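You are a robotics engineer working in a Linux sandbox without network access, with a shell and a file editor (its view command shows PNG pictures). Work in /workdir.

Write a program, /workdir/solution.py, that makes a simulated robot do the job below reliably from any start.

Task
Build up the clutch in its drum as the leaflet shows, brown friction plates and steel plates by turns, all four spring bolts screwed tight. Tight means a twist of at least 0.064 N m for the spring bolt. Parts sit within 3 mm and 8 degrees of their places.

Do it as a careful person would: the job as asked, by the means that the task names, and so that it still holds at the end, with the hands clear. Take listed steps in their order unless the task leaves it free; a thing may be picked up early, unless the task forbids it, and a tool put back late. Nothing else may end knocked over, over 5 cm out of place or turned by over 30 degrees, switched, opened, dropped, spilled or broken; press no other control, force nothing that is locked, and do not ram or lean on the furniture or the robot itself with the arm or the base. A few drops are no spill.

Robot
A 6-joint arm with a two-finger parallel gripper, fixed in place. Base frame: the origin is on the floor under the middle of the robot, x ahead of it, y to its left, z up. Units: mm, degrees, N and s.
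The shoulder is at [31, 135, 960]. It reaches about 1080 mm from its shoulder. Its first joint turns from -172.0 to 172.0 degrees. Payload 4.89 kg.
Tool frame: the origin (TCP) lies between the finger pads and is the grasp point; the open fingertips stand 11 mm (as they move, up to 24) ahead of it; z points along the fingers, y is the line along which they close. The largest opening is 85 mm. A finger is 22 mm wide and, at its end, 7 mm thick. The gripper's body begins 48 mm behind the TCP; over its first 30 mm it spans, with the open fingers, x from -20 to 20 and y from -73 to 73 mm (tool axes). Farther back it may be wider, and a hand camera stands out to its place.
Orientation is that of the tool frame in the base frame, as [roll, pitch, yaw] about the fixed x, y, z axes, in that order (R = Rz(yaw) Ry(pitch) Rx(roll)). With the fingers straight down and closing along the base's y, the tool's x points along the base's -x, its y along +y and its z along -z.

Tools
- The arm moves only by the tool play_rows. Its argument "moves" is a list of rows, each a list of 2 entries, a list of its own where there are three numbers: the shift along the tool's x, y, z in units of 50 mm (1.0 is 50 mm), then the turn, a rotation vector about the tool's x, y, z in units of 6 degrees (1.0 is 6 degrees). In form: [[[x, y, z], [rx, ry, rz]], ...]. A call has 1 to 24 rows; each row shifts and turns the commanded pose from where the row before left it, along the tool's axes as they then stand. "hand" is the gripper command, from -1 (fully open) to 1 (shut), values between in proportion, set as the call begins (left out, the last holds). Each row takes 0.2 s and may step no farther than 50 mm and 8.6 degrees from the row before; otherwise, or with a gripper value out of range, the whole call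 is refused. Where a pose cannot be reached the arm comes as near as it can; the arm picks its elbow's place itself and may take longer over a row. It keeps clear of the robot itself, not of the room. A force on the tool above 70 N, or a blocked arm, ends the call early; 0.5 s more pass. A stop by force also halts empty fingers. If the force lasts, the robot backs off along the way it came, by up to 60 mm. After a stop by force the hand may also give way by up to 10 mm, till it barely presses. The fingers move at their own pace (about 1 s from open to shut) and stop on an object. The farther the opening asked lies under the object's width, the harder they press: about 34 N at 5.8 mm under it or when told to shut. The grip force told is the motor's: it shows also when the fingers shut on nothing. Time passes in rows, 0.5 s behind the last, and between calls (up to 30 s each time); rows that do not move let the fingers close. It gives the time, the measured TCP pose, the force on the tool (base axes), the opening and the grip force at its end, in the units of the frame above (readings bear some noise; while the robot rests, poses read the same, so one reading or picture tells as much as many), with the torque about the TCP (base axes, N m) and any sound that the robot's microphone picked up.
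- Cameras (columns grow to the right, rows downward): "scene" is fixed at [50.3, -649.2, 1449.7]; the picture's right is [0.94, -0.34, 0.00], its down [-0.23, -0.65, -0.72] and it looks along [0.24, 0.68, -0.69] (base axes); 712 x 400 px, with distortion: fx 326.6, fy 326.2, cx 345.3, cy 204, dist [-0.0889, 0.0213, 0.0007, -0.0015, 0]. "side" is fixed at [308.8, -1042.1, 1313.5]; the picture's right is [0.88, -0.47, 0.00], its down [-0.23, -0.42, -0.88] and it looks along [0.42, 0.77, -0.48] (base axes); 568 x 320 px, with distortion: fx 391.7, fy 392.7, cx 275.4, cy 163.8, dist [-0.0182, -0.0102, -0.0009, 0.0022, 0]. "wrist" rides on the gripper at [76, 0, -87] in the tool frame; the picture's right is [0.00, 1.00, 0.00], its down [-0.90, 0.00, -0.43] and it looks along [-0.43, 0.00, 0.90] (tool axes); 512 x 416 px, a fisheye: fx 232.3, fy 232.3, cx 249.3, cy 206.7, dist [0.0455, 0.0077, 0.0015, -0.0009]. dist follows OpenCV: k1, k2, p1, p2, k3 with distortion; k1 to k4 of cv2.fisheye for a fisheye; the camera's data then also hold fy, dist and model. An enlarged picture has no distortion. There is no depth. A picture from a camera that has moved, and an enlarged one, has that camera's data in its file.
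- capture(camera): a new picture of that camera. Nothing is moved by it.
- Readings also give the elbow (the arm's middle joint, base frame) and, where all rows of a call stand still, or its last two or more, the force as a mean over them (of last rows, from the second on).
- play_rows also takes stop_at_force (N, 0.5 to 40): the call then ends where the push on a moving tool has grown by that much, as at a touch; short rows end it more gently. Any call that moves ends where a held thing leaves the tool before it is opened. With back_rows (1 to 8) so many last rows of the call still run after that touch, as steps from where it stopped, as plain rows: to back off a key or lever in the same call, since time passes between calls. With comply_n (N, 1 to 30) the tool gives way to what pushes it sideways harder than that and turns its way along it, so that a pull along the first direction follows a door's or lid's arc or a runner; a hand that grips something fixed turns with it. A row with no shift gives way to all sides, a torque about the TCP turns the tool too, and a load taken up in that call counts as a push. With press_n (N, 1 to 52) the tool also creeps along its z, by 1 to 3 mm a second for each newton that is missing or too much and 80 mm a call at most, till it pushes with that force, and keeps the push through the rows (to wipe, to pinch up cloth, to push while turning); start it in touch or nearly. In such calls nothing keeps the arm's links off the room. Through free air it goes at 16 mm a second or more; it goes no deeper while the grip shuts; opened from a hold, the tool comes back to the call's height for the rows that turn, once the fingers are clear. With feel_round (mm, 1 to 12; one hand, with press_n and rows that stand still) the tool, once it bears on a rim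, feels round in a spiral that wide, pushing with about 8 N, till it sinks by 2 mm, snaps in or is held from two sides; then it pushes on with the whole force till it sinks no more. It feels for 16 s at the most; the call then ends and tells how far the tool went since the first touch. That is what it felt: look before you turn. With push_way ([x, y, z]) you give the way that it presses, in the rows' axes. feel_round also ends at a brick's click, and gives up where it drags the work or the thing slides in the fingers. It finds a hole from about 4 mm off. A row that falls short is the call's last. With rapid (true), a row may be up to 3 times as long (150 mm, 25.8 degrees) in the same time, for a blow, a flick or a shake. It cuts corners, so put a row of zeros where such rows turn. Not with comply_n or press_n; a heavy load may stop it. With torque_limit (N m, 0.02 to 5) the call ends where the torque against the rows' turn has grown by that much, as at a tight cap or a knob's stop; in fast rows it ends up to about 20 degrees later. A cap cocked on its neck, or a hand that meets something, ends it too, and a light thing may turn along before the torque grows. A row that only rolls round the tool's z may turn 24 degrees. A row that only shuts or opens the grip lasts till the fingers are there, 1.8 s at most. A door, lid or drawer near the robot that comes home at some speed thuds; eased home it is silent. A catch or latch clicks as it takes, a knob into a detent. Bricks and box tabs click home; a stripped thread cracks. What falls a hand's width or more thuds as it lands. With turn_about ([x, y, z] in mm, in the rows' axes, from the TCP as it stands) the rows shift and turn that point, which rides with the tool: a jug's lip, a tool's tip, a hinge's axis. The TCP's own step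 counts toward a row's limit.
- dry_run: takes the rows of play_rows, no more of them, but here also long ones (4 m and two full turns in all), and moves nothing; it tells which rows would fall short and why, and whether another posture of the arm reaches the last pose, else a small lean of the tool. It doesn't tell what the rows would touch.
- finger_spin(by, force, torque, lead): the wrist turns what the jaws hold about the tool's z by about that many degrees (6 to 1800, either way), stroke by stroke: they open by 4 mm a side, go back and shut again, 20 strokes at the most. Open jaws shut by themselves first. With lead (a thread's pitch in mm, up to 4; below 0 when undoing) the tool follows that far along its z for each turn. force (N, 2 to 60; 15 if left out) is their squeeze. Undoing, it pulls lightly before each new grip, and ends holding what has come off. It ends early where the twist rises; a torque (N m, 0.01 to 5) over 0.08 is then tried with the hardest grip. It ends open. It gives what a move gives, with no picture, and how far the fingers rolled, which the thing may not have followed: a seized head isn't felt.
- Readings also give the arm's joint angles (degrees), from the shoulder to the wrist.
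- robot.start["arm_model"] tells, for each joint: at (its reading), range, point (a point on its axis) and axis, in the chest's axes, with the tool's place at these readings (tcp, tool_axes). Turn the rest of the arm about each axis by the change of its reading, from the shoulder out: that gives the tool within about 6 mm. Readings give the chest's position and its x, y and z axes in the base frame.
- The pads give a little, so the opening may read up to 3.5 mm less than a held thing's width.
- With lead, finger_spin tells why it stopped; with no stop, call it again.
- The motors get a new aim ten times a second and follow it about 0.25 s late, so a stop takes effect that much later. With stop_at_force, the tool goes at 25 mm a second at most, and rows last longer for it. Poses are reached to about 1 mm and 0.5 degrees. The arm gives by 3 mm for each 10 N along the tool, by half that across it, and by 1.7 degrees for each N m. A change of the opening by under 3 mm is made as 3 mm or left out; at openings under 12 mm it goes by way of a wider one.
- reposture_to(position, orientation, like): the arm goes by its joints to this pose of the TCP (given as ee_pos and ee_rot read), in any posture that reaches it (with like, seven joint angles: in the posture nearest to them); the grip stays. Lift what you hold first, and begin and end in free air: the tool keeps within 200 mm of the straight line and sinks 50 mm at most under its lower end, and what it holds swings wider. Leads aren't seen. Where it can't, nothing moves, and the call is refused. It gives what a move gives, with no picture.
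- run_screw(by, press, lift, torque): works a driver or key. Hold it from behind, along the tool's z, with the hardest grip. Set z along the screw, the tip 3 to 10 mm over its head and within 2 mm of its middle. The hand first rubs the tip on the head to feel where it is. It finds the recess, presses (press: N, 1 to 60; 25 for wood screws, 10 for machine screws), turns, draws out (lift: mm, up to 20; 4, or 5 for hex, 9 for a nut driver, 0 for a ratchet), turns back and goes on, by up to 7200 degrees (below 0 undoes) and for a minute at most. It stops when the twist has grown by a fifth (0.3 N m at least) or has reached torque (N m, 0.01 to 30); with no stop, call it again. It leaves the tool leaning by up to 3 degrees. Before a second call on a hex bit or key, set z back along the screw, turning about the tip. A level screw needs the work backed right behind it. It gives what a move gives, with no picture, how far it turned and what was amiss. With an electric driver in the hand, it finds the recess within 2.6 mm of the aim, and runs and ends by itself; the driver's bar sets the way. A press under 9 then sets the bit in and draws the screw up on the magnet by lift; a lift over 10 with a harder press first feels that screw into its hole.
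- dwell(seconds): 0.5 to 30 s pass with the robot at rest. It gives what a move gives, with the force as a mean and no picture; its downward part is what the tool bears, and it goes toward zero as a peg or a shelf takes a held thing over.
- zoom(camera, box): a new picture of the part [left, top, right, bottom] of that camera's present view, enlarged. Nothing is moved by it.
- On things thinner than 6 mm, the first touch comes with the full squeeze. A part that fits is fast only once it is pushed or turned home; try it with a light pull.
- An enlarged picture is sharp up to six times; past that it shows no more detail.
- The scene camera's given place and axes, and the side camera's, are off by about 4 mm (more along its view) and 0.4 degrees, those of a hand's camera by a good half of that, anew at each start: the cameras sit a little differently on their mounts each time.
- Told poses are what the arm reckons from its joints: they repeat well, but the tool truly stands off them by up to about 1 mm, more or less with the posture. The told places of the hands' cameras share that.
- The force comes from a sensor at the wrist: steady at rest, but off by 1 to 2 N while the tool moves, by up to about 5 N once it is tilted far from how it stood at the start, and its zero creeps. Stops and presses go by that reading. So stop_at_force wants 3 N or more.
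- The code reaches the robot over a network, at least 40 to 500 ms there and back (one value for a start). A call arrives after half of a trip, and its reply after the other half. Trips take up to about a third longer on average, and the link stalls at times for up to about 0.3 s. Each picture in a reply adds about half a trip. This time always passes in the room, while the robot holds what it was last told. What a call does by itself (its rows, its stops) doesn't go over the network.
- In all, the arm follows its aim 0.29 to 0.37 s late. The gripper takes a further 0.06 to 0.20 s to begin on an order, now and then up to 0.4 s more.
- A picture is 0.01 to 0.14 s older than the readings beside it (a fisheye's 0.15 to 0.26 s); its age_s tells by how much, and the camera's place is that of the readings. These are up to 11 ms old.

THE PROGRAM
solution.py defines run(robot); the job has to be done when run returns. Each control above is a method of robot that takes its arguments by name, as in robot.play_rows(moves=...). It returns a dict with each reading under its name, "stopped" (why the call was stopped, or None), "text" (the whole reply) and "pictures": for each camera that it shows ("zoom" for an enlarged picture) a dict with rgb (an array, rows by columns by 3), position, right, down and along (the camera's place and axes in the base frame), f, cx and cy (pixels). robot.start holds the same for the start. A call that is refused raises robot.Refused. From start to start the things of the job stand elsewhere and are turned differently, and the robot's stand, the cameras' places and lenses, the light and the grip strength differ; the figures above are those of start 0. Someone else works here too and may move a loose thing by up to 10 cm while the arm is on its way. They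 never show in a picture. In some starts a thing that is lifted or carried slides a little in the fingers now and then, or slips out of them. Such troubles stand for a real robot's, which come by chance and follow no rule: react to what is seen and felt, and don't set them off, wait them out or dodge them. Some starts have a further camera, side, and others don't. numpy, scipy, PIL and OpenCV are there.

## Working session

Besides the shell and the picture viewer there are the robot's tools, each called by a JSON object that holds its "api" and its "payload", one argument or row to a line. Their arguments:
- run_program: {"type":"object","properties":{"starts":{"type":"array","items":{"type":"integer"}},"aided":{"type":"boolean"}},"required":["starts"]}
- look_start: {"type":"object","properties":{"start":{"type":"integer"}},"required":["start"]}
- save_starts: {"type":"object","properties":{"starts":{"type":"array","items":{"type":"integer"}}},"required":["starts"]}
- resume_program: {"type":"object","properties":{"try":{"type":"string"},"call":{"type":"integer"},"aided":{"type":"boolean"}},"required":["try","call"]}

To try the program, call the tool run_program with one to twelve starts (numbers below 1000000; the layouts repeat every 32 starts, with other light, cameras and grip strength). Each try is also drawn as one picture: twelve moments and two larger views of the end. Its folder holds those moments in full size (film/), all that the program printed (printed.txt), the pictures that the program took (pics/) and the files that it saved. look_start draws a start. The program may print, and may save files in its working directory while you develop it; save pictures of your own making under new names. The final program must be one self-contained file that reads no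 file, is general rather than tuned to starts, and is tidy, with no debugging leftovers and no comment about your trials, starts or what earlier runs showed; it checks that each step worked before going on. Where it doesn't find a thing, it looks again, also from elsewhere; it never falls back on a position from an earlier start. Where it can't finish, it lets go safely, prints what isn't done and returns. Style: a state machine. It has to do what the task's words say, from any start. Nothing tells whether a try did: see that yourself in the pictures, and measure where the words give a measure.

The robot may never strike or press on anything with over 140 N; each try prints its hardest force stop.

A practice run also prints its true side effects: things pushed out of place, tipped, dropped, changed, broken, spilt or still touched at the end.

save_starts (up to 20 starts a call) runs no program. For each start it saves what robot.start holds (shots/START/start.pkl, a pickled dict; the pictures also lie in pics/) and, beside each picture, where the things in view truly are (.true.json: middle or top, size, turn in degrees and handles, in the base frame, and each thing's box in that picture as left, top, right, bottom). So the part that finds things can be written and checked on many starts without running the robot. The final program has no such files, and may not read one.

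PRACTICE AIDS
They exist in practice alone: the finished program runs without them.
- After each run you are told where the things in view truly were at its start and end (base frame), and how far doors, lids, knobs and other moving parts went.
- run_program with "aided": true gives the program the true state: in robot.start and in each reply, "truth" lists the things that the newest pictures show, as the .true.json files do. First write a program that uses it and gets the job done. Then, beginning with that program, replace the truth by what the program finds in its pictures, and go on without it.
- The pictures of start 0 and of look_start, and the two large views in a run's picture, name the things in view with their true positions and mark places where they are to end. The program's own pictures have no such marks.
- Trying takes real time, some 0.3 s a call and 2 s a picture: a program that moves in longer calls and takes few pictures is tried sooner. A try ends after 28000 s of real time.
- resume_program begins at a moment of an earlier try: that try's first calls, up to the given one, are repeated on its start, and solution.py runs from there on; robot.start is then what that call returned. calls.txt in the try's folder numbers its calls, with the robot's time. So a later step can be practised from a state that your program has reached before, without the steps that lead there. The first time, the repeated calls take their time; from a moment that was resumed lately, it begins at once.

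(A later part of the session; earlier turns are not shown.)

```bash
cd /workdir; cat src/a_geometry.py src/b_shapes.py
```

```text
"""Builds up a multi-plate clutch in its drum.

Order of the leaflet: thrust washer, hub, four friction plates and three steel
plates by turns, pressure plate, four springs, four spring bolts.

Every part is found by fitting a model of its edges to pictures of the wrist
camera, is measured again in the hand, and is checked where it was put.
Lengths are in mm and angles in degrees.
"""
import functools
import itertools

import cv2
import numpy as np
from scipy.optimize import least_squares
from scipy.spatial import ConvexHull
from scipy.spatial.transform import Rotation

UP = np.array([0.0, 0.0, 1.0])


# ---------------------------------------------------------------- geometry

def unit(v):
    return v / np.maximum(np.linalg.norm(v, axis=-1, keepdims=True), 1e-9)


def turn(vector):
    """Rotation matrix of a rotation vector."""
    return cv2.Rodrigues(np.radians(np.asarray(vector, float)))[0]


def turn_vector(matrix):
    return Rotation.from_matrix(matrix).as_rotvec(degrees=True)


def about_z(angle):
    return turn([0, 0, angle])


def heading(angle):
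    return about_z(angle)[:, 0]


def bearing(v):
    return float(np.degrees(np.arctan2(v[1], v[0])))


def wrap(angle, period=360.0):
    return (angle + period / 2) % period - period / 2


def between(a, b):
    return float(np.degrees(np.arctan2(np.linalg.norm(np.cross(a, b)), a @ b)))


def swing(a, b):
    """The least rotation that takes direction a to direction b."""
    axis = np.cross(a, b)
    if np.linalg.norm(axis) < 1e-9:
        axis = np.cross(a, [1.0, 0.1, 0.0])
    return turn(unit(axis) * between(a, b))


def apart(a, b):
    """Distance as seen from above."""
    return float(np.hypot(a[0] - b[0], a[1] - b[1]))


def at_height(p, z):
    return np.array([p[0], p[1], z], float)


def grid(half, step):
    """Level shifts that fill a square."""
    steps = np.arange(-int(half / step), int(half / step) + 1) * step
    return np.stack([*np.meshgrid(steps, steps), np.zeros((len(steps),) * 2)], -1)


class Pose:
    """A place and an orientation."""

    def __init__(self, p=(0, 0, 0), R=None):
        self.p = np.array(p, float)
        self.R = np.eye(3) if R is None else np.array(R, float)

    def __matmul__(self, other):
        return Pose(self(other.p), self.R @ other.R)

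    def __call__(self, points):
        return np.asarray(points, float) @ self.R.T + self.p

    @property
    def inv(self):
        return Pose(-self.p @ self.R, self.R.T)

    @property
    def axis(self):
        return self.R[:, 2]

    @property
    def tilt(self):
        return between(self.axis, UP)

    @property
    def yaw(self):
        return bearing((swing(self.axis, UP) @ self.R)[:, 0])

    def shifted(self, by):
        return Pose(self.p + by, self.R)

    def raised(self, by):
        return self.shifted(UP * by)

    def varied(self, x):
        """Shifted by x[:3] and turned by x[3:], both in its own axes."""
        return self @ Pose(x[:3], turn(x[3:]))


def level(p, yaw=0.0):
    return Pose(p, about_z(yaw))


# ------------------------------------------------------- shapes of the parts
# An edge point is a row: place (3), direction (3), shade.  Shade 1 says that
# the face on the left of the direction is the darker one, 0 says nothing.

def arc(r, z, count, start=0.0, end=360.0, centre=(0, 0), shade=0):
    a = np.radians(start + (end - start) * (np.arange(count) + 0.5) / count)
    c, s, one = np.cos(a), np.sin(a), np.ones(count)
    return np.c_[centre[0] + r * c, centre[1] + r * s, z * one, -s, c, 0 * one, shade * one]


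def line(a, b, count, shade=0):
    a, b = np.array(a, float), np.array(b, float)
    t = (np.arange(count)[:, None] + 1.0) / (count + 1)
    return np.c_[a + (b - a) * t, np.tile([*unit(b - a), shade], (count, 1))]


def chain(corners, count, closed=False):
    corners = list(corners) + ([corners[0]] if closed else [])
    return np.vstack([line(a, b, count) for a, b in zip(corners, corners[1:])])


def band(inner, outer, z):
    """The outline of a ring, which has the ring on its left."""
    return np.vstack([arc(outer, z, 60), arc(inner, z, 50) * [1, 1, 1, -1, -1, -1, 1]])


def placed(edges, pose):
    return np.c_[pose(edges[:, :3]), edges[:, 3:6] @ pose.R.T, edges[:, 6]]


def around(count, edges, first=0.0):
    edges = np.vstack(edges)
    return np.vstack([placed(edges, level((0, 0, 0), first + 360 * i / count)) for i in range(count)])


def quad(r1, w1, r2, w2, z):
    return np.array([[r1, -w1, z], [r2, -w2, z], [r2, w2, z], [r1, w1, z]], float)


def square(half, z):
    return quad(-half, half, half, half, z)


def box(x, y, z):
    return np.array(list(itertools.product(x, y, z)), float)


def cylinder(r, z0, z1, centre=(0, 0), sides=20):
    return np.vstack([arc(r, z, sides, centre=centre)[:, :3] for z in (z0, z1)])


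def copies(count, corners, first=0.0):
    return [np.vstack(corners) @ about_z(first + 360 * i / count).T for i in range(count)]


def ring(inner, outer, z0, z1):
    sector = [arc(inner / np.cos(np.radians(15)), z, 2, -15, 45)[:, :3] for z in (z0, z1)]
    return copies(12, sector + [arc(outer, z, 3, -7.5, 37.5)[:, :3] for z in (z0, z1)])


class Shape:
    """A thing's edges, the convex lumps that make it up, and its round shafts.

    The origin is the middle of its underside.  `period` is the turn after
    which it looks the same, and `tilts` are the angles at which it comes to
    rest.  `outline` bounds a flat face that is easy to spot, by its edges or,
    if there is one, by its `tint` (weights of red, green and blue).
    """

    def __init__(self, name, edges, lumps, period=360.0, outline=None, tint=None, shafts=(), tilts=(0,)):
        self.name, self.period, self.shafts, self.tilts = name, period, shafts, tilts
        self.outline, self.tint = outline, tint
        self.edges = np.vstack(edges) if edges else np.zeros((0, 7))
        self.lumps = list(lumps)
        self.planes = [np.unique(ConvexHull(lump).equations.round(5), axis=0) for lump in self.lumps]
        self.corners = np.vstack(self.lumps)
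        self.height = self.corners[:, 2].max()
        self.middle = UP * (self.height + self.corners[:, 2].min()) / 2
        self.radius = np.linalg.norm(self.corners - self.middle, axis=1).max()

    def skin(self):
        """Points all over the surface, about 2 mm apart."""
        points = []
        for lump in self.lumps:
            for a, b, c in lump[ConvexHull(lump).simplices]:
                u, v = (np.linspace(0, 1, int(np.linalg.norm(p - a) / 2) + 2) for p in (b, c))
                u, v = (w.ravel() for w in np.meshgrid(u, v))
                points.append((a + np.outer(u, b - a) + np.outer(v, c - a))[u + v <= 1.001])
        points = np.vstack(points)
        return points[np.unique((points / 1.5).round(), axis=0, return_index=True)[1]]

    def hides(self, points, eye):
        """Which points (own axes) this thing hides from the eye."""
        hidden = np.zeros(len(points), bool)
        sight = unit(eye - points)
        if not (np.linalg.norm(np.cross(points - self.middle, sight), axis=1) < self.radius).any():
            return hidden
        for planes in self.planes:
            rate = sight @ planes[:, :3].T
            reach = -(points @ planes[:, :3].T + planes[:, 3] + 0.2) / np.where(abs(rate) < 1e-9, 1e-9, rate)
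            enter = np.where(rate < 0, reach, 0).max(1)
            hidden |= enter < np.where(rate >= 0, reach, np.inf).min(1)
        return hidden

    def gap(self, points):
        """About how near the points (own axes) come to this thing; below 0 they are inside."""
        least = 6.0
        for lump, planes in zip(self.lumps, self.planes):
            near = points[((points > lump.min(0) - least) & (points < lump.max(0) + least)).all(1)]
            if len(near):
                least = min(least, (near @ planes[:, :3].T + planes[:, 3]).max(1).min())
        return least

    def seen_from(self, eye):
        """The edge points, shaft outlines included, that show from the eye (own axes)."""
        edges = [self.edges]
        for r, z0, z1, centre, count in self.shafts:
            edges += shaft_sides(r, z0, z1, centre, count, eye)[0]
        edges = np.vstack(edges)
        return edges[~self.hides(edges[:, :3], eye)]


def shaft_sides(r, z0, z1, centre, count, eye):
    """The two lines that bound a shaft, the eye's bearing, and their angle from it."""
    to_eye = eye[:2] - np.array(centre)
    spread = np.degrees(np.arccos(min(1.0, r / max(np.hypot(*to_eye), 1e-6))))
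    feet = [r * heading(bearing(to_eye) + side * spread) + [*centre, 0] for side in (-1, 1)]
    sides = [line(feet[0] + UP * z0, feet[0] + UP * z1, count), line(feet[1] + UP * z1, feet[1] + UP * z0, count)]
    return sides, bearing(to_eye), spread


class Coil(Shape):
    """A spring, known by the outline of its colour alone."""

    def seen_from(self, eye):
        r, ends = SPRING_RADIUS - 0.1, (0.5, self.height - 0.5)
        sides, facing, spread = shaft_sides(r, *ends, (0, 0), 7, eye)
        rims = []
        for z, outward in zip(ends, (-1, 1)):
            rim = arc(r, z, 28)
            front = abs(wrap(np.degrees(np.arctan2(rim[:, 1], rim[:, 0])) - facing)) < spread
            rims.append(rim[front != ((eye[2] - z) * outward > 0)])
        edges = np.vstack(rims + (sides if spread > 25 else []))
        edges[:, 6] = -np.sign((np.cross(edges[:, :3] - self.middle, edges[:, 3:6]) * (eye - edges[:, :3])).sum(1))
        return edges


BOARD_TOP, RAIL_TOP = 9.0, 17.0
DRUM_FLOOR, DRUM_TOP, SHAFT_TOP = 40.0, 73.1, 62.0
HUB_FLANGE, HUB_WALL_TOP, POST_TOP = 4.0, 22.9, 51.0
POST_CIRCLE, POST_RADIUS, KNOB_RADIUS, KNOB_TOP = 26.0, 5.9, 10.4, 21.0
POSTS = [POST_CIRCLE * heading(45 + 90 * i) for i in range(4)]
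SPRING_RADIUS, SPRING_LENGTH = 9.5, 22.0
SHANK, FLANGE_TOP, BOLT_LENGTH, FLANGE_RADIUS, HEAD_WIDTH = 12.0, 14.5, 24.0, 10.5, 12.0


def drum_shape():
    top = quad(59.2, 6.0, 64.2, 7.55, DRUM_TOP)
    neck, foot = (quad(57.25, 8.56, 63.45, 10.3, z) for z in (DRUM_TOP - 3, DRUM_FLOOR))
    finger = [chain(top[[2, 3, 0, 1]], 2), line(neck[3], neck[0], 2), line(foot[3], foot[0], 2)]
    finger += [line(a, b, 2) for a, b in zip(neck, foot)]
    finger += [line((64.2, 7.55 * s, DRUM_TOP), (64.8, 0, DRUM_TOP), 1) for s in (-1, 1)]
    shaft = [square(3.6, SHAFT_TOP), square(6, SHAFT_TOP - 3.6), square(6, DRUM_FLOOR)]
    edges = [around(12, finger, 15), chain(shaft[0], 2, True), chain(shaft[1], 3, True)]
    lumps = copies(12, [top, neck, foot], 15) + [np.vstack(shaft), cylinder(63.5, 32, DRUM_FLOOR, sides=36)]
    lumps += [cylinder(77, 8, 32, sides=36)] + copies(4, [cylinder(5.5, 8, 12, (70, 70), 6)])
    return Shape('drum', edges, lumps, 90, chain(square(81, 7.5), 30, True), (-1, 0, 1))


def hub_shape():
    top = quad(39.4, 3.7, 42.1, 3.7, HUB_WALL_TOP)
    neck, foot = (quad(38.9, 6.2, 42.9, 7.4, z) for z in (HUB_WALL_TOP - 3, HUB_FLANGE))
    spline = [chain(top, 1), line(neck[1], foot[1], 1), line(neck[2], foot[2], 1), arc(39.4, HUB_WALL_TOP, 1, 10, 20)]
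    edges = [arc(55, HUB_FLANGE, 48), arc(34.7, HUB_WALL_TOP, 36), arc(12.5, 16, 12), around(12, spline, 15),
             chain(square(6.25, 16), 3, True)]
    edges += [arc(3.1, POST_TOP - 1.1, 8, centre=post) for post in POSTS]
    lumps = copies(12, [top, neck, foot], 15) + ring(34.7, 39.4, HUB_FLANGE, HUB_WALL_TOP)
    lumps += [cylinder(POST_RADIUS, HUB_FLANGE, POST_TOP - 1.3, post, 10) for post in POSTS]
    lumps += [cylinder(55, 0, HUB_FLANGE, sides=36)]
    shafts = [(POST_RADIUS, 28, POST_TOP, post[:2], 4) for post in POSTS]
    return Shape('hub', edges, lumps, 90, arc(55, HUB_FLANGE, 120), shafts=shafts)


def friction_shape(z=3.5):
    pad = [arc(54.3, z, 2, 1.5, 13.5, shade=1), arc(45.3, z, 2, 1.5, 13.5, shade=-1)]
    groove = [line((45.3, 0.65 * s, z), (54.3, 0.65 * s, z), 1, s) for s in (-1, 1)]
    tab = chain(quad(56, 5.9, 63.6, 5.9, z - 1), 2)
    lumps = ring(45, 55, 0, z) + copies(12, [box((55, 63.6), (-5.9, 5.9), (1, z - 1))])
    return Shape('friction plate', [around(24, pad + groove), around(12, [tab])], lumps, 30, band(45.3, 54.3, z), (1.5, -1.5, 0))


def steel_shape(z=2.0):
    tooth = quad(40.4, 3.5, 44.3, 3.5, z)
    sector = [arc(55, z, 5, 0, 30), arc(44.45, z, 3, 7, 23), line(tooth[0], tooth[3], 3),
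              line(tooth[0], tooth[1], 2), line(tooth[3], tooth[2], 2)]
    lumps = ring(44.45, 55, 0, z) + copies(12, [box((40.4, 45), (-3.5, 3.5), (0, z))])
    return Shape('steel plate', [around(12, sector)], lumps, 30, arc(55, z, 120))


def pressure_shape(z=4.0):
    edges = [arc(55, z, 60), arc(8.5, KNOB_TOP, 16, shade=1), arc(4.95, KNOB_TOP, 12, shade=-1)]
    edges += [arc(6.5, z, 16, centre=post) for post in POSTS]
    lumps = [cylinder(KNOB_RADIUS, z, KNOB_TOP), cylinder(55, 0, z, sides=36)]
    return Shape('pressure plate', edges, lumps, 90, arc(55, z, 120), shafts=[(KNOB_RADIUS, z, KNOB_TOP, (0, 0), 4)])


def washer_shape(z=2.0):
    edges = [arc(18.9, z, 40), arc(9, z, 24)]
    return Shape('washer', edges, ring(9, 19, 0, z), 1, band(9, 19, z), (0.5, 0.5, -1))


def bolt_shape():
    top, neck, foot = (arc(width / 3 ** 0.5, z, 6)[:, :3]
                       for width, z in ((10.8, BOLT_LENGTH), (HEAD_WIDTH, BOLT_LENGTH - 0.7), (HEAD_WIDTH, FLANGE_TOP)))
    edges = [arc(FLANGE_RADIUS, FLANGE_TOP, 32), chain((top + neck) / 2, 3, True), chain(foot, 2, True), arc(2.7, 0.2, 8)]
    edges += [line(a, b, 2) for a, b in zip(neck, foot)] + [arc(FLANGE_RADIUS, SHANK, 24)]
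    lumps = [cylinder(3, 0, SHANK, sides=10), cylinder(FLANGE_RADIUS + 0.15, SHANK, FLANGE_TOP), np.vstack([top, neck, foot])]
    return Shape('bolt', edges, lumps, 60, shafts=[(3, 0, SHANK, (0, 0), 6)], tilts=(0, 58, 114))


def kit_shape():
    """The small board, with the washer's bar, four bolt holders and four spring pegs."""
    edges = [chain(square(66, BOARD_TOP), 15, True)]
    lumps = [box((-66, 66), (-66, 66), (0, BOARD_TOP)), box((-49, -41), (24, 66), (BOARD_TOP, RAIL_TOP))]
    for x, y in ((-45, 0), (-45, -45), (0, 45), (0, 0)):
        edges += [chain(square(8.5, 25) + [x, y, 0], 3, True), arc(3.25, 25, 8, centre=(x, y))]
        lumps.append(box((x - 8.5, x + 8.5), (y - 8.5, y + 8.5), (BOARD_TOP, 25)))
    for centre in ((0, -45), (45, 45), (45, 0), (45, -45)):
        edges.append(arc(4.25, 16, 8, centre=centre))
        lumps.append(cylinder(4.25, BOARD_TOP, 16, centre, 8))
    return Shape('kit board', edges, lumps, 360, chain(square(66, BOARD_TOP), 30, True), (1, 0, -1))


def rack_shape():
    """A large board on whose rails the plates lie."""
    edges, lumps = [chain(square(149, BOARD_TOP), 25, True)], [box((-149, 149), (-149, 149), (0, BOARD_TOP))]
    for x in (-108, -52, 52, 108):
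        edges += [line((x + side, -145, RAIL_TOP), (x + side, 145, RAIL_TOP), 16) for side in (-3.5, 3.5)]
        lumps.append(box((x - 3.5, x + 3.5), (-145, 145), (BOARD_TOP, RAIL_TOP)))
    return Shape('rack', edges, lumps, 180, chain(square(149, BOARD_TOP), 50, True), (1, 0, -1))


DRUM, KIT, RACK = drum_shape(), kit_shape(), rack_shape()
BASE = Shape('base plate', [], [box((-81, 81), (-81, 81), (0, 8))])
KEEP_OUT = Shape('room for the leaflet', [], [box((0, 4), (-190, 190), (0, 270))])
POST = Shape('post', [arc(3.1, -1.1, 20, shade=1), arc(POST_RADIUS - 0.1, -0.9, 24)], [cylinder(POST_RADIUS - 0.2, -20, -1.3)])
WASHER, HUB, BOLT = washer_shape(), hub_shape(), bolt_shape()
FRICTION, STEEL, PRESSURE = friction_shape(), steel_shape(), pressure_shape()
SPRING = Coil('spring', [], [cylinder(SPRING_RADIUS, 0, SPRING_LENGTH)], 1, tilts=(0, 30, 60, 90))
ORDER = [WASHER, HUB] + [FRICTION, STEEL] * 3 + [FRICTION, PRESSURE] + [SPRING] * 4 + [BOLT] * 4
```

```bash
cd /workdir; cat src/c_arm.py src/d_vision.py
```

```text
# ------------------------------------------------------------------ the arm

HAND_DOWN = np.diag([-1.0, 1.0, -1.0])
STILL = [[0, 0, 0], [0, 0, 0]]
FULL_OPENING = 85.0


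def tip_lead(opening):
    """How far the fingertips stand ahead of the TCP; they swing on a parallel link."""
    return float(np.sqrt(57.5 ** 2 - (opening / 2 - 5.7) ** 2)) - 33.0


def hand_down(yaw, back=UP):
    """Tool axes with the wrist towards `back`; at yaw 0 the camera is on the robot's side."""
    return swing(UP, back) @ about_z(yaw) @ HAND_DOWN


@functools.lru_cache(None)
def hand_shape(opening):
    """The gripper, in the tool's axes."""
    y, tip = opening / 2, tip_lead(opening)
    pad = np.vstack([box((-11, 11), (y, y + 7), (tip,)), box((-11, 11), (y, y + 10), (tip - 38,))])
    link = np.vstack([box((-14, 14), (y + 4, y + 10), (tip - 20,)), box((-20, 20), (y + 1, y + 14), (tip - 38,)),
                      box((-20, 20), (y, y + 31), (tip - 47,)), box((-20, 20), (5, min(73, y + 48)), (-85,))])
    body = [box((-20, 20), (-42, 42), (-60, -80)), box((-38, 38), (-42, 42), (-78, -260))]
    return Shape('hand', [], [pad, pad * [1, -1, 1], link, link * [1, -1, 1]] + body)


CAMERA_HOUSING = Shape('camera', [], [box((35, 104), (-26, 26), (-76, -130))])


class Arm:
    """Moves the tool, keeps track of the commanded pose and knows the arm's reach."""

    def __init__(self, robot):
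        self.robot = robot
        self.reading = robot.start
        self.aim = self.pose
        self.asked = FULL_OPENING
        model = robot.start['arm_model']
        points = np.array(model['point']) + robot.start['chest position']
        pitch, wrist_axis = np.array(model['axis'][1]), np.array(model['axis'][5])
        tcp = np.array(model['tcp']) + robot.start['chest position']
        span = lambda a, b: np.linalg.norm(np.cross(points[a] - points[b], pitch))
        self.shoulder = at_height(points[0], points[1][2])
        self.side_offset = (tcp - points[0]) @ pitch
        self.stretch = span(3, 1) + span(4, 3)
        self.wrist_link = abs((points[6] - points[5]) @ wrist_axis)
        self.tool_length = (tcp - points[5]) @ self.pose.axis

    @property
    def pose(self):
        return Pose(self.reading['ee_pos'], Rotation.from_euler('xyz', self.reading['ee_rot'], degrees=True).as_matrix())

    @property
    def opening(self):
        return self.reading['opening']

    @property
    def force(self):
        return np.array(self.reading.get('mean force', self.reading['ft_force']))

    def outward(self, p):
        """Bearing of a place as seen from the arm's first axis."""
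        return bearing(p - self.shoulder)

    def posture(self, pose):
        """Reach to spare, the last joint's angle and the two wrist points for a tool pose."""
        wrist = pose.p - self.tool_length * pose.axis
        radius = max(apart(wrist, self.shoulder), self.side_offset + 1)
        pitch = heading(self.outward(wrist) - np.degrees(np.arcsin(self.side_offset / radius)) + 90)
        link = unit(np.cross(pose.axis, pitch))
        forearm_end = wrist - self.wrist_link * link
        spare = self.stretch - np.linalg.norm(forearm_end - self.side_offset * pitch - self.shoulder)
        roll = bearing([-pose.R[:, 0] @ link, pose.R[:, 1] @ link])
        return spare, roll, (wrist, forearm_end, forearm_end - self.side_offset * pitch)

    def reaches(self, pose, spare=4.0):
        left, roll, _ = self.posture(pose)
        return left >= spare and abs(roll) < 160

    def drawn_in(self, pose, spare=6.0):
        """The pose, brought towards the robot as far as needed to be in reach."""
        for _ in range(8):
            short = spare - self.posture(pose)[0]
            if short <= 0:
                break
            pose = pose.shifted(-(short + 0.2) * heading(self.outward(pose.p)))
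        return pose

    def line_to(self, start, goal, step):
        """Poses along a straight way; the hand never rolls through its joint's stop."""
        def split(pose):
            lean = swing(UP, -pose.axis)
            out = self.outward(pose.p)
            return turn_vector(lean), out + wrap(bearing((lean.T @ pose.R @ HAND_DOWN)[:, 0]) - out)
        (lean0, yaw0), (lean1, yaw1) = split(start), split(goal)
        rotation = np.hypot(np.linalg.norm(lean1 - lean0), yaw1 - yaw0)
        count = int(np.ceil(max(np.linalg.norm(goal.p - start.p) / step, rotation / 7.5, 1e-6)))
        return [Pose(start.p + (goal.p - start.p) * t, turn(lean0 + (lean1 - lean0) * t) @ about_z(yaw0 + (yaw1 - yaw0) * t) @ HAND_DOWN)
                for t in np.arange(1, count + 1) / count]

    def move(self, *goals, step=40.0, settle=0, **options):
        """Goes through the goals in straight lines; returns why it stopped early, if it did."""
        way = [self.aim]
        for goal in goals:
            way += [self.drawn_in(pose, 1.0) for pose in self.line_to(way[-1], goal, step)]
        way += [way[-1]] * settle
        while len(way) > 1:
            part, way = way[:25], way[min(24, len(way) - 1):]
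            steps = [a.inv @ b for a, b in zip(part, part[1:])]
            rows = [[(s.p / 50).round(5).tolist(), (turn_vector(s.R) / 6).round(5).tolist()] for s in steps]
            self.reading = self.robot.play_rows(moves=rows, **options)
            self.aim = part[-1]
            if self.reading['stopped']:
                self.aim = self.nearest_on(part)
                return self.reading['stopped']
        return None

    def nearest_on(self, way):
        """The pose on a way that the tool got to."""
        now = self.pose
        fine = [pose for a, b in zip(way, way[1:]) for pose in [a] + self.line_to(a, b, 0.25)]
        return min(fine, key=lambda pose: np.linalg.norm(pose.p - now.p) + np.linalg.norm(pose.R - now.R) * 40)

    def rest(self):
        """Lets the arm settle and takes its pose as the commanded one."""
        self.reading = self.robot.play_rows(moves=[STILL] * 2)
        self.aim = self.pose

    def set_hand(self, opening):
        self.asked = float(np.clip(opening, 0, FULL_OPENING))
        self.reading = self.robot.play_rows(moves=[STILL], hand=1 - 2 * self.asked / FULL_OPENING)


# ------------------------------------------------------------------- seeing

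def camera_pose(picture):
    axes = Rotation.from_matrix(np.array([picture['right'], picture['down'], picture['along']]).T)
    return Pose(picture['position'], axes.as_matrix())


class Camera:
    """The wrist camera.  `error` is its true pose relative to the told one, `grey` its colour cast."""

    def __init__(self, arm):
        self.arm = arm
        picture = arm.robot.start['pictures']['wrist']
        self.lens = {key: picture[key] for key in ('f', 'cx', 'cy', 'dist')}
        self.size = np.array(picture['rgb'].shape[1::-1])
        self.mount = arm.pose.inv @ camera_pose(picture)
        self.error = Pose()
        self.grey = np.ones(3, np.float32)

    def look(self, centre, radius):
        """An enlarged picture that shows a ball round the centre."""
        middle = (self.arm.pose @ self.mount).inv(centre)
        rim = middle + arc(radius, 0, 16)[:, :3] @ swing(UP, unit(middle)).T
        off = np.arctan2(np.hypot(rim[:, 0], rim[:, 1]), rim[:, 2])
        off = off * (1 + sum(k * off ** (2 * i + 2) for i, k in enumerate(self.lens['dist'])))
        pixels = unit(rim[:, :2]) * off[:, None] * self.lens['f'] + [self.lens['cx'], self.lens['cy']]
        low = np.clip(pixels.min(0), 0, self.size - 40)
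        high = np.clip(pixels.max(0), low + 30, self.size)
        reply = self.arm.robot.zoom(camera='wrist', box=[int(v) for v in (*low, *high)])
        return View(reply['pictures']['zoom'], self, self.arm.opening, centre)


class View:
    """One enlarged picture and the place that it was taken from."""

    def __init__(self, picture, camera, opening, centre):
        self.camera, self.centre = camera, np.array(centre, float)
        self.told = camera_pose(picture)
        self.tool = self.told @ camera.mount.inv
        self.hand = hand_shape(round(opening))
        self.f, self.middle = picture['f'], np.array([picture['cx'], picture['cy']])
        self.image = cv2.GaussianBlur(picture['rgb'].astype(np.float32), (0, 0), 0.8)
        self.frame = (cv2.blur(self.image.max(2), (9, 9)) > 6).astype(np.uint8)
        self.frame[:6] = self.frame[-6:] = self.frame[:, :6] = self.frame[:, -6:] = 0
        self.clear = self.without([(self.hand, self.tool)], self.frame, 3)
        self.fields = {}

    @property
    def eye(self):
        return self.told @ self.camera.error

    def pixels(self, points, eye=None):
        q = (eye or self.eye).inv(points)
        return self.f * q[..., :2] / np.maximum(q[..., 2:], 8.0) + self.middle

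    def on_plane(self, p, z):
        """Where the line of sight through a point meets a level plane."""
        sight = p - self.eye.p
        return p + sight * (z - p[2]) / min(sight[2], -1.0)

    def grain(self, p):
        """Size of a pixel at a place."""
        return max(self.eye.inv(p)[2], 8.0) / self.f

    def without(self, things, mask, margin):
        """The mask with the pixels taken out that these things cover."""
        mask = mask.copy()
        for shape, pose in things:
            for lump in shape.lumps:
                outline = cv2.convexHull(self.pixels(pose(lump)).round().astype(np.int32))
                cv2.fillConvexPoly(mask, outline, 0)
        return cv2.erode(mask, np.ones((2 * margin + 1,) * 2, np.uint8))

    @staticmethod
    def sample(image, pixels, smooth=True):
        pixels = np.asarray(pixels, np.float32)
        flat = pixels.reshape(-1, pixels.shape[-2], 2)
        values = cv2.remap(image, flat, None, cv2.INTER_LINEAR if smooth else cv2.INTER_NEAREST)
        return values.reshape(pixels.shape[:-1] + image.shape[2:])

    def shows(self, points):
        """Which points are in the picture and not behind the hand."""
        points = np.atleast_2d(points)
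        pixels = self.pixels(points)
        shown = self.sample(self.clear, pixels, False) > 0
        close = ~shown & (self.sample(self.frame, pixels, False) > 0) & (self.tool.inv(points)[:, 2] < 45)
        if close.any():
            shown[close] = ~self.hand.hides(self.tool.inv(points[close]), self.tool.inv(self.eye.p))
        return shown

    def laid_on(self, places, image, mask):
        """An image and its mask as they fall on a grid of places."""
        pixels = self.pixels(places)
        blur = 0.45 * apart(places[0, 0], places[0, 1]) / self.grain(self.centre)
        image = cv2.GaussianBlur(image, (0, 0), blur) if blur > 0.6 else image
        return self.sample(image, pixels), self.sample(mask, pixels, False)

    def blue(self):
        """Bright where the springs' colour is, with the gaps between their coils filled."""
        image = self.image / self.camera.grey
        blue = 2.5 * np.minimum(cv2.GaussianBlur(image[..., 2] - image[..., 1], (0, 0), 0.7), 42)
        size = 2 * int(1.4 / self.grain(self.centre)) + 3
        return cv2.morphologyEx(blue, cv2.MORPH_CLOSE, cv2.getStructuringElement(cv2.MORPH_ELLIPSE, (size, size)))

    def image_for(self, shape):
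        return self.blue if shape is SPRING else self.image

    def agreement(self, shape, places, directions, blur):
        """How well edges of the picture run along the given ones, from -1 to 1 for each."""
        key = (shape is SPRING, round(max(1.0, blur / self.grain(self.centre))))
        if key not in self.fields:
            self.fields[key] = edge_field(self.image_for(shape), self.frame, key[1])
        pixels = self.pixels(places)
        along = unit(self.pixels(places[:1] + directions) - pixels[:1])
        field = self.sample(self.fields[key], pixels)
        return -field[..., 0] * (along[..., 0] ** 2 - along[..., 1] ** 2) - field[..., 1] * 2 * along[..., 0] * along[..., 1]

    def match(self, shape, edges, reach, eye=None):
        """For each edge point the picture's edge within reach: pixel, normal, found."""
        pixels = self.pixels(edges[:, :3], eye)
        along = unit(self.pixels(edges[:, :3] + 0.2 * edges[:, 3:6], eye) - pixels)
        normal = np.c_[along[:, 1], -along[:, 0]]
        offsets = np.arange(-reach - 1, reach + 1.01, 0.5)
        track = pixels[:, None] + normal[:, None] * offsets[:, None]
        before, middle, after = (np.atleast_3d(self.sample(self.image_for(shape), track + k * along[:, None]))
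                                 for k in (-1.5, 0, 1.5))
        profile = (before + middle + after) / 3
        change = profile[:, 2:] - profile[:, :-2]
        slope = np.linalg.norm(change, axis=2)
        lengthwise = np.linalg.norm(after - before, axis=2)[:, 2:-2] / 3
        inner = slope[:, 1:-1]
        peaks = (inner >= slope[:, :-2]) & (inner >= slope[:, 2:]) & (inner > 4) & (lengthwise < 0.6 * inner)
        peaks &= edges[:, 6:] * change[:, 1:-1].sum(2) <= 0
        merit = peaks * np.sqrt(inner) * np.exp(-(offsets[2:-2] / reach) ** 2)
        rows, best = np.arange(len(edges)), merit.argmax(1)
        a, b, c = (slope[rows, best + k] for k in range(3))
        offset = offsets[best + 2] + 0.25 * (a - c) / np.minimum(a - 2 * b + c, -1e-6)
        return pixels + normal * offset[:, None], normal, merit.max(1) > 0


def edge_field(image, mask, blur):
    """Edge direction (as a doubled angle) times a strength that levels off at 1."""
    image = cv2.GaussianBlur(image, (0, 0), blur)
    gx, gy = (np.atleast_3d(cv2.Sobel(image, -1, *order, scale=np.hypot(blur, 1) / 8)) for order in ((1, 0), (0, 1)))
    xx, yy, xy = (gx * gx).sum(2), (gy * gy).sum(2), (gx * gy).sum(2)
    half = 40 if image.ndim == 3 else 100
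    return np.dstack([xx - yy, 2 * xy]) * (mask / (xx + yy + half))[..., None].astype(np.float32)


def tint_field(image, mask, tint):
    """The direction in which a tint grows, times a strength that levels off at 1."""
    amount = cv2.GaussianBlur(np.log(image + 10) @ np.float32(tint), (0, 0), 1.0)
    slope = np.dstack([cv2.Sobel(amount, -1, *order, scale=1 / 8) for order in ((1, 0), (0, 1))])
    return slope * (mask / np.sqrt((slope ** 2).sum(2) + 0.04 ** 2))[..., None].astype(np.float32)


def visible_edges(shape, pose, view, others=()):
    """A thing's edge points (own axes) that neither the hand nor the other things hide."""
    edges = shape.seen_from(pose.inv(view.eye.p))
    points = pose(edges[:, :3])
    shown = view.shows(points)
    for other, place in others:
        shown &= ~other.hides(place.inv(points), place.inv(view.eye.p))
    return edges[shown]


def solve(residuals, x, spread, scale):
    """One robust Gauss-Newton step; x is expected to lie within `spread` of zero."""
    r = residuals(x)
    slopes = np.stack([(residuals(x + 1e-3 * e) - r) / 1e-3 for e in np.eye(len(x))], 1)
    prior, step = 1 / np.square(spread), np.zeros(len(x))
    for _ in range(6):
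        weights = 1 / (1 + ((r + slopes @ step) / scale) ** 2) ** 2
        step = -np.linalg.solve(slopes.T @ (slopes * weights[:, None]) + np.diag(prior), slopes.T @ (weights * r) + prior * x)
    return x + step


def adjust(shape, edges, views, model, spread, slack):
    """Finds the numbers with which `model` lays the edges on the pictures.

    The model turns them into the thing's pose and the camera's error.  Returns
    the numbers and the share of the edge points that were found.
    """
    x = np.zeros(len(spread))
    seen = [(view, e, view.grain(model(x)[0](shape.middle))) for view, e in zip(views, edges) if len(e)]
    fine = 0.5 if shape is SPRING else 0.25
    for length in [*np.geomspace(max(slack, 0.5), 0.5, 3 + int(slack > 1.5) + 2 * int(slack > 3)), 0.5]:
        pose, error = model(x)
        reaches = [max(2.0, max(length, 2 * fine) / grain) for _, _, grain in seen]
        matches = [view.match(shape, placed(e, pose), reach, view.told @ error) for (view, e, _), reach in zip(seen, reaches)]

        def residuals(x):
            pose, error = model(x)
            return np.concatenate([((view.pixels(pose(e[:, :3]), view.told @ error) - pixels) * normal).sum(1)[found] / max(1, fine / grain)
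                                   for (view, e, grain), (pixels, normal, found) in zip(seen, matches)])
        x = solve(residuals, x, spread, max(0.7, np.mean(reaches) / 3))
    return x, float((abs(residuals(x)) < 1.0).sum() / sum(len(e) for e in edges))


def fit(shape, guess, views, spread, slack=2.0, others=()):
    """Fits a thing's pose; returns it with the share of its visible edges that were found."""
    edges = [visible_edges(shape, guess, view, others) for view in views]
    if sum(len(e) for e in edges) < max(12, 0.1 * len(shape.edges)):
        return guess, 0.0
    middle = Pose(shape.middle)

    def model(x):
        return (guess @ middle).varied(x) @ middle.inv, views[0].camera.error
    x, share = adjust(shape, edges, views, model, spread, slack)
    return model(x)[0], share


def search(shape, turns, places, views, blur, others=()):
    """For each orientation the place of the thing's middle that suits the pictures best; the best pose first."""
    centre, found = places.mean(0), []
    for R in turns:
        pose = Pose(centre - R @ shape.middle, R)
        scores, count = np.zeros(len(places)), 10
        for view in views:
            edges = placed(visible_edges(shape, pose, view, others), pose)
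            if len(edges):
                scores += view.agreement(shape, edges[:, :3] + (places - centre)[:, None], edges[:, 3:6], blur).sum(1)
                count += len(edges)
        found.append((scores.max() / count, pose.shifted(places[scores.argmax()] - centre)))
    return sorted(found, key=lambda item: -item[0])


def sightings(shape, views, centre, half, yaws, count):
    """Where a thing's outline shows best, with its underside on the level of the centre: (score, pose)."""
    outline, lift = shape.outline, UP * shape.outline[0, 2]
    radius = np.linalg.norm(outline[:, :2], axis=1).max()
    grain = float(np.clip(radius / 28, 1.2, 3.0))
    places = centre + lift + grid(half + radius, grain)
    field, cover = 0, 0
    for view in views:
        image, clear = view.laid_on(places, view.image, view.clear)
        clear = cv2.erode(clear, np.ones((5, 5), np.uint8))
        field = field + (tint_field(image, clear, shape.tint) if shape.tint else edge_field(image, clear, 1.0))
        cover = cover + clear
    field = field / np.maximum(cover, 1)[..., None].astype(np.float32)
    size, scores = int(radius / grain) + 2, []
    for yaw in yaws:
        edges = placed(outline, level((0, 0, 0), yaw))
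        columns, rows = (edges[:, :2] / grain + size).round().astype(int).T
        x, y = edges[:, 3], edges[:, 4]
        weights = np.c_[-y, x] if shape.tint else np.c_[y * y - x * x, -2 * x * y]
        kernel = np.zeros((2 * size + 1, 2 * size + 1, 2), np.float32)
        np.add.at(kernel, (rows, columns), weights / len(edges))
        scores.append(sum(cv2.filter2D(field[..., i], -1, kernel[..., i], borderType=cv2.BORDER_CONSTANT) for i in (0, 1)))
    score, turned, found = np.max(scores, 0), np.argmax(scores, 0), []
    while len(found) < count and score.max() > 0.15:
        row, column = np.unravel_index(score.argmax(), score.shape)
        found.append((float(score.max()), level(places[row, column] - lift, yaws[turned[row, column]])))
        cv2.circle(score, (int(column), int(row)), int(0.3 * radius / grain), 0, -1)
    return found


def resting_turns(shape):
    """The orientations in which a thing is looked for."""
    spins = np.arange(0, shape.period, min(15.0, 220 / shape.radius)) if shape.period > 1 else [0]
    turns = []
    for tilt in shape.tilts:
        if tilt == 0:
            turns += [about_z(spin) for spin in spins]
        else:
            turns += [about_z(way) @ turn([0, tilt, 0]) @ about_z(spin) for way in range(0, 360, 20) for spin in spins[::2]]
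    return turns


def identify(shape, spot, views, turns, wide, deep, others=()):
    """The best fit of a thing whose middle is `wide` across and `deep` along the first view's sight of a spot."""
    step = float(np.clip(wide / 3, 1.0, 2.0))
    heights = spot[2] + grid(deep, 2.5 * step)[0, :, 0]
    places = np.vstack([views[0].on_plane(spot, z) + grid(wide, step).reshape(-1, 3) for z in heights])
    spread = [4, 4, 6, 15, 15, 15] if shape.radius < 17 else [4, 4, 6, 5, 5, 5]
    fits = [fit(shape, pose, views, spread, 1.5 * step, others) for _, pose in search(shape, turns, places, views, 0.6 * step, others)[:3]]
    return max(fits, key=lambda found: found[1])
```

```bash
cd /workdir; cat src/e_bench.py src/f_grips.py
```

```text
# ---------------------------------------------------------------- the bench

FOUND = {DRUM: 0.55, KIT: 0.45, RACK: 0.45, HUB: 0.5, PRESSURE: 0.58, FRICTION: 0.45, STEEL: 0.55,
         WASHER: 0.6, SPRING: 0.55, BOLT: 0.5}
SMALL = (WASHER, SPRING, BOLT)


class Thing:
    def __init__(self, shape, pose):
        self.shape, self.pose = shape, pose

    def __iter__(self):
        return iter((self.shape, self.pose))

    @property
    def middle(self):
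        return self.pose(self.shape.middle)

    @property
    def heights(self):
        return self.pose(self.shape.corners)[:, 2]


def blobs(mask, places, least, most):
    """Middles of the patches of a mask whose area lies in a range, the largest first."""
    count, _, stats, middles = cv2.connectedComponentsWithStats(mask)
    areas = stats[:, cv2.CC_STAT_AREA] * apart(places[0, 0], places[0, 1]) ** 2
    return [places[int(middles[i, 1]), int(middles[i, 0])] for i in np.argsort(-areas) if i and least < areas[i] < most]


def morphed(image, kind, size):
    return cv2.morphologyEx(image, kind, np.ones((size, size), np.uint8))


class Bench:
    """What is known of the things on the bench, and how they are found in pictures."""

    def __init__(self, drum):
        self.drum = drum
        self.fixed = [drum, Thing(BASE, drum.pose)]
        self.loose, self.fitted = [], []
        self.keep_out = Thing(KEEP_OUT, drum.pose @ Pose((150, 0, 0)))

    @property
    def top(self):
        return self.drum.pose.p[2]

    @property
    def things(self):
        return self.fixed + self.loose + self.fitted

    def near(self, p, distance, but=None):
        return [thing for thing in self.things if thing is not but and apart(thing.middle, p) < distance + thing.shape.radius]

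    def known(self, shape):
        return [thing for thing in self.things if thing.shape is shape]

    def missing(self, shape):
        return {KIT: 1, RACK: 2}.get(shape, ORDER.count(shape)) - len(self.known(shape))

    def in_front(self, p, but=None):
        """The things that may hide something at a place."""
        return [thing for thing in self.near(p, 75, but) if thing.shape not in (RACK, BASE)]

    def lying_on(self, part):
        """The loose things that would be lifted along with a flat part."""
        if part.shape in (SPRING, BOLT):
            return []
        radii = np.hypot(*part.shape.corners[:, :2].T)
        inner = radii.min() if part.shape in (WASHER, FRICTION, STEEL) else 0
        found = []
        for thing in self.loose:
            points = (part.pose.inv @ thing.pose)(thing.shape.skin)
            radius = np.hypot(*points[:, :2].T)
            over = points[(radius > inner + 1) & (radius < radii.max() - 2.5), 2]
            if thing is not part and len(over) > 5 and over.mean() > part.shape.outline[0, 2]:
                found.append(thing)
        return found

    def spots(self, shape, views, centre, half):
        """Rough middles of what may be a thing of this shape, each with the views to judge it by and its turns."""
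        if shape.outline is None:
            return [(spot, [view] + [v for v in views if v is not view], resting_turns(shape))
                    for view in views for spot in self.patches(shape, view, centre, half)]
        board = shape in (KIT, RACK)
        yaws = np.arange(0, 90, 200 / shape.radius) if board else [0]
        levels = [0] if board else [RAIL_TOP, 3] + [DRUM_TOP] * (apart(centre, self.drum.middle) < half + 60)
        found = [sighting for z in levels for sighting in sightings(shape, views, at_height(centre, self.top + z), half, yaws, 10)]
        found.sort(key=lambda sighting: -sighting[0])
        return [(pose(shape.middle), views,
                 [about_z(pose.yaw + yaw) for yaw in range(0, shape.period, 90)] if board else resting_turns(shape))
                for score, pose in found if score > 0.25]

    def patches(self, shape, view, centre, half):
        """Blue patches for springs, patches of bright metal for bolts, that no known part accounts for."""
        places = at_height(centre, self.top + 20) + grid(half, 1.0)
        accounted = [SPRING] if shape is SPRING else [DRUM] + ORDER
        mask = view.without([thing for thing in self.near(centre, 1.5 * half) if thing.shape in accounted], view.clear, 2)
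        image, mask = view.laid_on(places, view.image / view.camera.grey, mask)
        if shape is SPRING:
            blue = image[..., 2] - image[..., 1] > 0.22 * (image[..., 2] + 12)
            return blobs(morphed(blue * mask, cv2.MORPH_CLOSE, 5), places, 60, 2000)
        white = image.min(2)
        surround = morphed(morphed(cv2.medianBlur(white, 5), cv2.MORPH_CLOSE, 9), cv2.MORPH_OPEN, 31)
        metal = (white > 1.2 * surround + 8) & (white > 0.8 * image.max(2))
        return blobs(morphed(metal * mask, cv2.MORPH_CLOSE, 7), places, 20, 700)[:8]

    def taken(self, shape, p):
        """Whether a known thing is where the middle of a thing of this shape would be."""
        if shape in SMALL:
            return any(np.linalg.norm(thing.middle - p) < 13 for thing in self.things if thing.shape in SMALL)
        return any(np.linalg.norm((thing.middle - p) * [1, 1, 0.3]) < 10 for thing in self.things if thing.shape not in SMALL)

    def discover(self, shape, views, centre, half):
        """Adds the things of this shape that the views show and that aren't known yet."""
        found, tried = [], []
        for spot, seen, turns in self.spots(shape, views, centre, half):
            if len(tried) >= 12 or sum(share > FOUND[shape] + 0.2 for share, _ in found) >= self.missing(shape):
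                break
            if self.taken(shape, spot) or any(apart(spot, p) < 8 for p in tried + [thing.middle for _, thing in found]):
                continue
            rim = spot + arc(0.7 * shape.radius, 0, 12)[:, :3]
            seen = [view for view in seen if view.shows(rim).mean() > (0.8 if shape in SMALL + (KIT,) else 0.4)]
            if len(seen) < (2 if shape.outline is None else 1):
                continue
            if shape.outline is not None:
                seen.sort(key=lambda view: view.grain(spot) / view.shows(rim).mean() ** 2)
            tried.append(spot)
            wide, deep = (7, 18) if shape.outline is None else (5, 10)
            pose, share = identify(shape, spot, seen[:3], turns, wide, deep, self.in_front(spot))
            thing = Thing(shape, pose)
            log('identify', spot, thing, share, len(seen))
            if share > FOUND[shape] and thing.heights.min() > self.top - 5:
                found.append((share, thing))
        for _, thing in sorted(found, key=lambda item: -item[0]):
            if self.missing(shape) > 0 and not self.taken(shape, thing.middle):
                (self.fixed if shape in (KIT, RACK) else self.loose).append(thing)

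# -------------------------------------------------------------------- grips

class Grip:
    """The tool's pose in a part's axes and the openings that go with it.

    `closing` turns the closing line about the part's axis and `lean` tips the
    tool about that line.  The point `height` up the part's axis comes to lie
    `across` from the middle of the pads and `overlap` behind the fingertips.
    A grip that is `flush` takes a flat part off a bare top, which it touches.
    """

    def __init__(self, cost, closing, lean, height, across, overlap, width, room, hold, flush=False):
        self.cost, self.closing, self.width, self.hold, self.flush = cost, closing, width, hold, flush
        self.inside = hold > width
        self.entry = width - room if self.inside else width + room
        self.release = width - 3.5 if self.inside else width + 6
        R = about_z(closing) @ turn([0, lean, 0]) @ HAND_DOWN
        self.tool = Pose(UP * height - R @ [across, 0, tip_lead(width) - overlap], R)


def rim_grips(shape, closings, leans, width, hold):
    """Grips on the inner or outer rim of a flat ring, with the lowest corner of the fingers below its underside."""
    middle = shape.height / 2
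    for closing, lean in itertools.product(closings, leans):
        sine, cosine = abs(np.sin(np.radians(lean))), np.cos(np.radians(lean))
        for cost, below, room in ((0, 2.5 + 2 * sine, 9), (2, 2.0, 5)):
            corner = min(11.0, (middle + below) / max(2 * sine, 1e-6))
            yield Grip(cost + abs(lean) / 5, closing, lean, middle, np.sign(lean) * (corner - 11),
                       (middle + below - corner * sine) / cosine, width, room, hold)
        if lean == 0:
            yield Grip(25, closing, 0, middle, 0, middle, width, 4, hold, flush=True)


def shaft_grips(closings, leans, height, width, hold, overlaps, cost=0.0):
    """Grips on something upright or round, from any of the given sides."""
    for closing, lean, (extra, overlap) in itertools.product(closings, leans, overlaps):
        for across, room in itertools.product((0, -5, 5), (9, 5)):
            yield Grip(cost + extra + min(abs(lean), 60) / 5 + abs(across) / 3 + (9 - room) / 2, closing, lean, height, across, overlap, width, room, hold)


@functools.lru_cache(None)
def grips_for(shape, direct):
    """The grips on a part; with a direct one it can be put straight into the clutch."""
    def within(limit, step):
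        return [lean * step for lean in range(-(limit // step), limit // step + 1)]
    every = range(0, 360, 10)
    if shape is WASHER:
        return list(rim_grips(shape, every, [0] if direct else within(24, 12), 38, 30))
    if shape is FRICTION:
        return list(rim_grips(shape, every, within(36 if direct else 44, 4), 73.3, 78))
    if shape is STEEL:
        return list(rim_grips(shape, range(0, 360, 30), within(40 if direct else 44, 2), 66.8, 72))
    if shape is HUB:
        return list(shaft_grips(range(45, 360, 90), [0] if direct else within(24, 8), 40, 63.6, 0, [(0, 12), (4, 4)]))
    if shape is PRESSURE:
        grips = shaft_grips(range(0, 360, 90) if direct else every, [0] if direct else within(32, 4), 16, 20.8, 0, [(0, 8), (1, 5)])
        return [grip for grip in grips if not direct or abs(grip.tool.p[:2]).max() < 1]
    if shape is SPRING:
        leans = within(56, 8) if direct else [lean for lean in within(120, 15) if abs(lean) >= 60]
        grips = list(shaft_grips(every, leans, 15 if direct else 11, 19, 15, [(0, 5.5), (3, 3), (8, 1.5)]))
        if not direct:
            for closing, room in itertools.product(every, (9, 5)):
                for end in (-90, 90):
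                    grip = Grip(14 + (9 - room) / 2, 0, 0, 0, 0, 4, SPRING_LENGTH, room, 18)
                    grip.tool = Pose(shape.middle, about_z(closing) @ turn([end, 0, 0])) @ grip.tool
                    grips.append(grip)
        return grips
    by_flange = list(shaft_grips(every, within(40, 8) if direct else within(120, 8), SHANK + 1.25, 21, 0, [(0, 4.5), (3, 3)], 8))
    if not direct:
        return by_flange
    by_head = [grip for closing in every
               for grip in shaft_grips([closing], within(12, 6), 20, HEAD_WIDTH, 0, [(0, 3.5 - 1), (3, 1.5)], abs(wrap(closing - 30, 60)) / 6)]
    return by_head + by_flange


class Surroundings:
    """The things round a place, as the hand might run into them."""

    def __init__(self, arm, bench, p, but=None):
        self.arm, self.top = arm, bench.top
        points = np.vstack([thing.pose(thing.shape.skin) for thing in bench.near(p, 400, but) + [bench.keep_out]])
        self.tall = points[points[:, 2] > self.top + 22][::8]
        self.points = points[(np.hypot(*(points - p)[:, :2].T) < 190) & (points[:, 2] > self.top + 3)]

    def gap(self, shape, pose):
        """About how much room a thing would have."""
        corners = pose(shape.corners)
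        near = ((self.points > corners.min(0) - 6) & (self.points < corners.max(0) + 6)).all(1)
        return min(corners[:, 2].min() - self.top, shape.gap(pose.inv(self.points[near])))

    def room(self, tool, *openings):
        """About how much room the hand would have, with a margin for the camera and the wrist."""
        wrist = np.array(self.arm.posture(tool)[2])
        least = min(np.linalg.norm(self.tall[:, None] - wrist, axis=2).min(), wrist[:, 2].min() - self.top - RAIL_TOP) - 70
        least = min(least, self.gap(CAMERA_HOUSING, tool) - 2)
        for opening in openings:
            if least > 0:
                least = min(least, self.gap(hand_shape(round(opening)), tool))
        return least


def cheapest(options, room_of, least):
    """Of (cost, ...) options the cheapest, once a lack of room has been added to the cost."""
    best = (np.inf, None)
    for option in sorted(options, key=lambda option: option[0]):
        if option[0] >= best[0]:
            break
        room = room_of(option)
        if room >= least:
            best = min(best, (option[0] + 2.5 * max(0.0, 3.5 - room) ** 2, option), key=lambda item: item[0])
    return best


def posture_cost(arm, tool):
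    """What speaks against a tool pose; infinite where the arm can't take it or lift from it."""
    lean = between(-tool.axis, UP)
    if lean > 58 or not arm.reaches(tool.raised(25)):
        return np.inf
    return (lean / 14) ** 2 + abs(arm.posture(tool)[1]) / 90


def plan_grip(arm, bench, part, direct, least=0.8):
    """The best grip on a part as it lies: (cost, grip), or (inf, None)."""
    surroundings = Surroundings(arm, bench, part.middle, but=part)
    upright = part.pose.inv.R @ UP
    options = []
    for grip in grips_for(part.shape, direct):
        if grip.tool.axis @ upright < -0.55:
            tool = part.pose @ grip.tool
            turned_over = 0.2 * max(0, between(-grip.tool.axis, UP) - 86) if part.shape is BOLT else 0
            options.append((grip.cost + turned_over + posture_cost(arm, tool), grip, tool))

    def room_of(option):
        _, grip, tool = option
        return surroundings.room(tool.raised(3.5 * grip.flush), grip.entry, grip.width)
    cost, option = cheapest(options, room_of, least)
    return cost, option and option[1]


def plan_release(arm, surroundings, grip, in_hand, seats):
    """Of (cost, pose) seats for the held part the one that the hand gets to best: (cost, pose)."""
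    options = [(cost + posture_cost(arm, seat @ in_hand.inv), seat) for cost, seat in seats]

    def room_of(option):
        return surroundings.room((option[1] @ in_hand.inv).raised(4 * (grip.inside or grip.width > 30)), grip.release, grip.width)
    cost, option = cheapest(options, room_of, 0.3)
    return cost, option and option[1]
```

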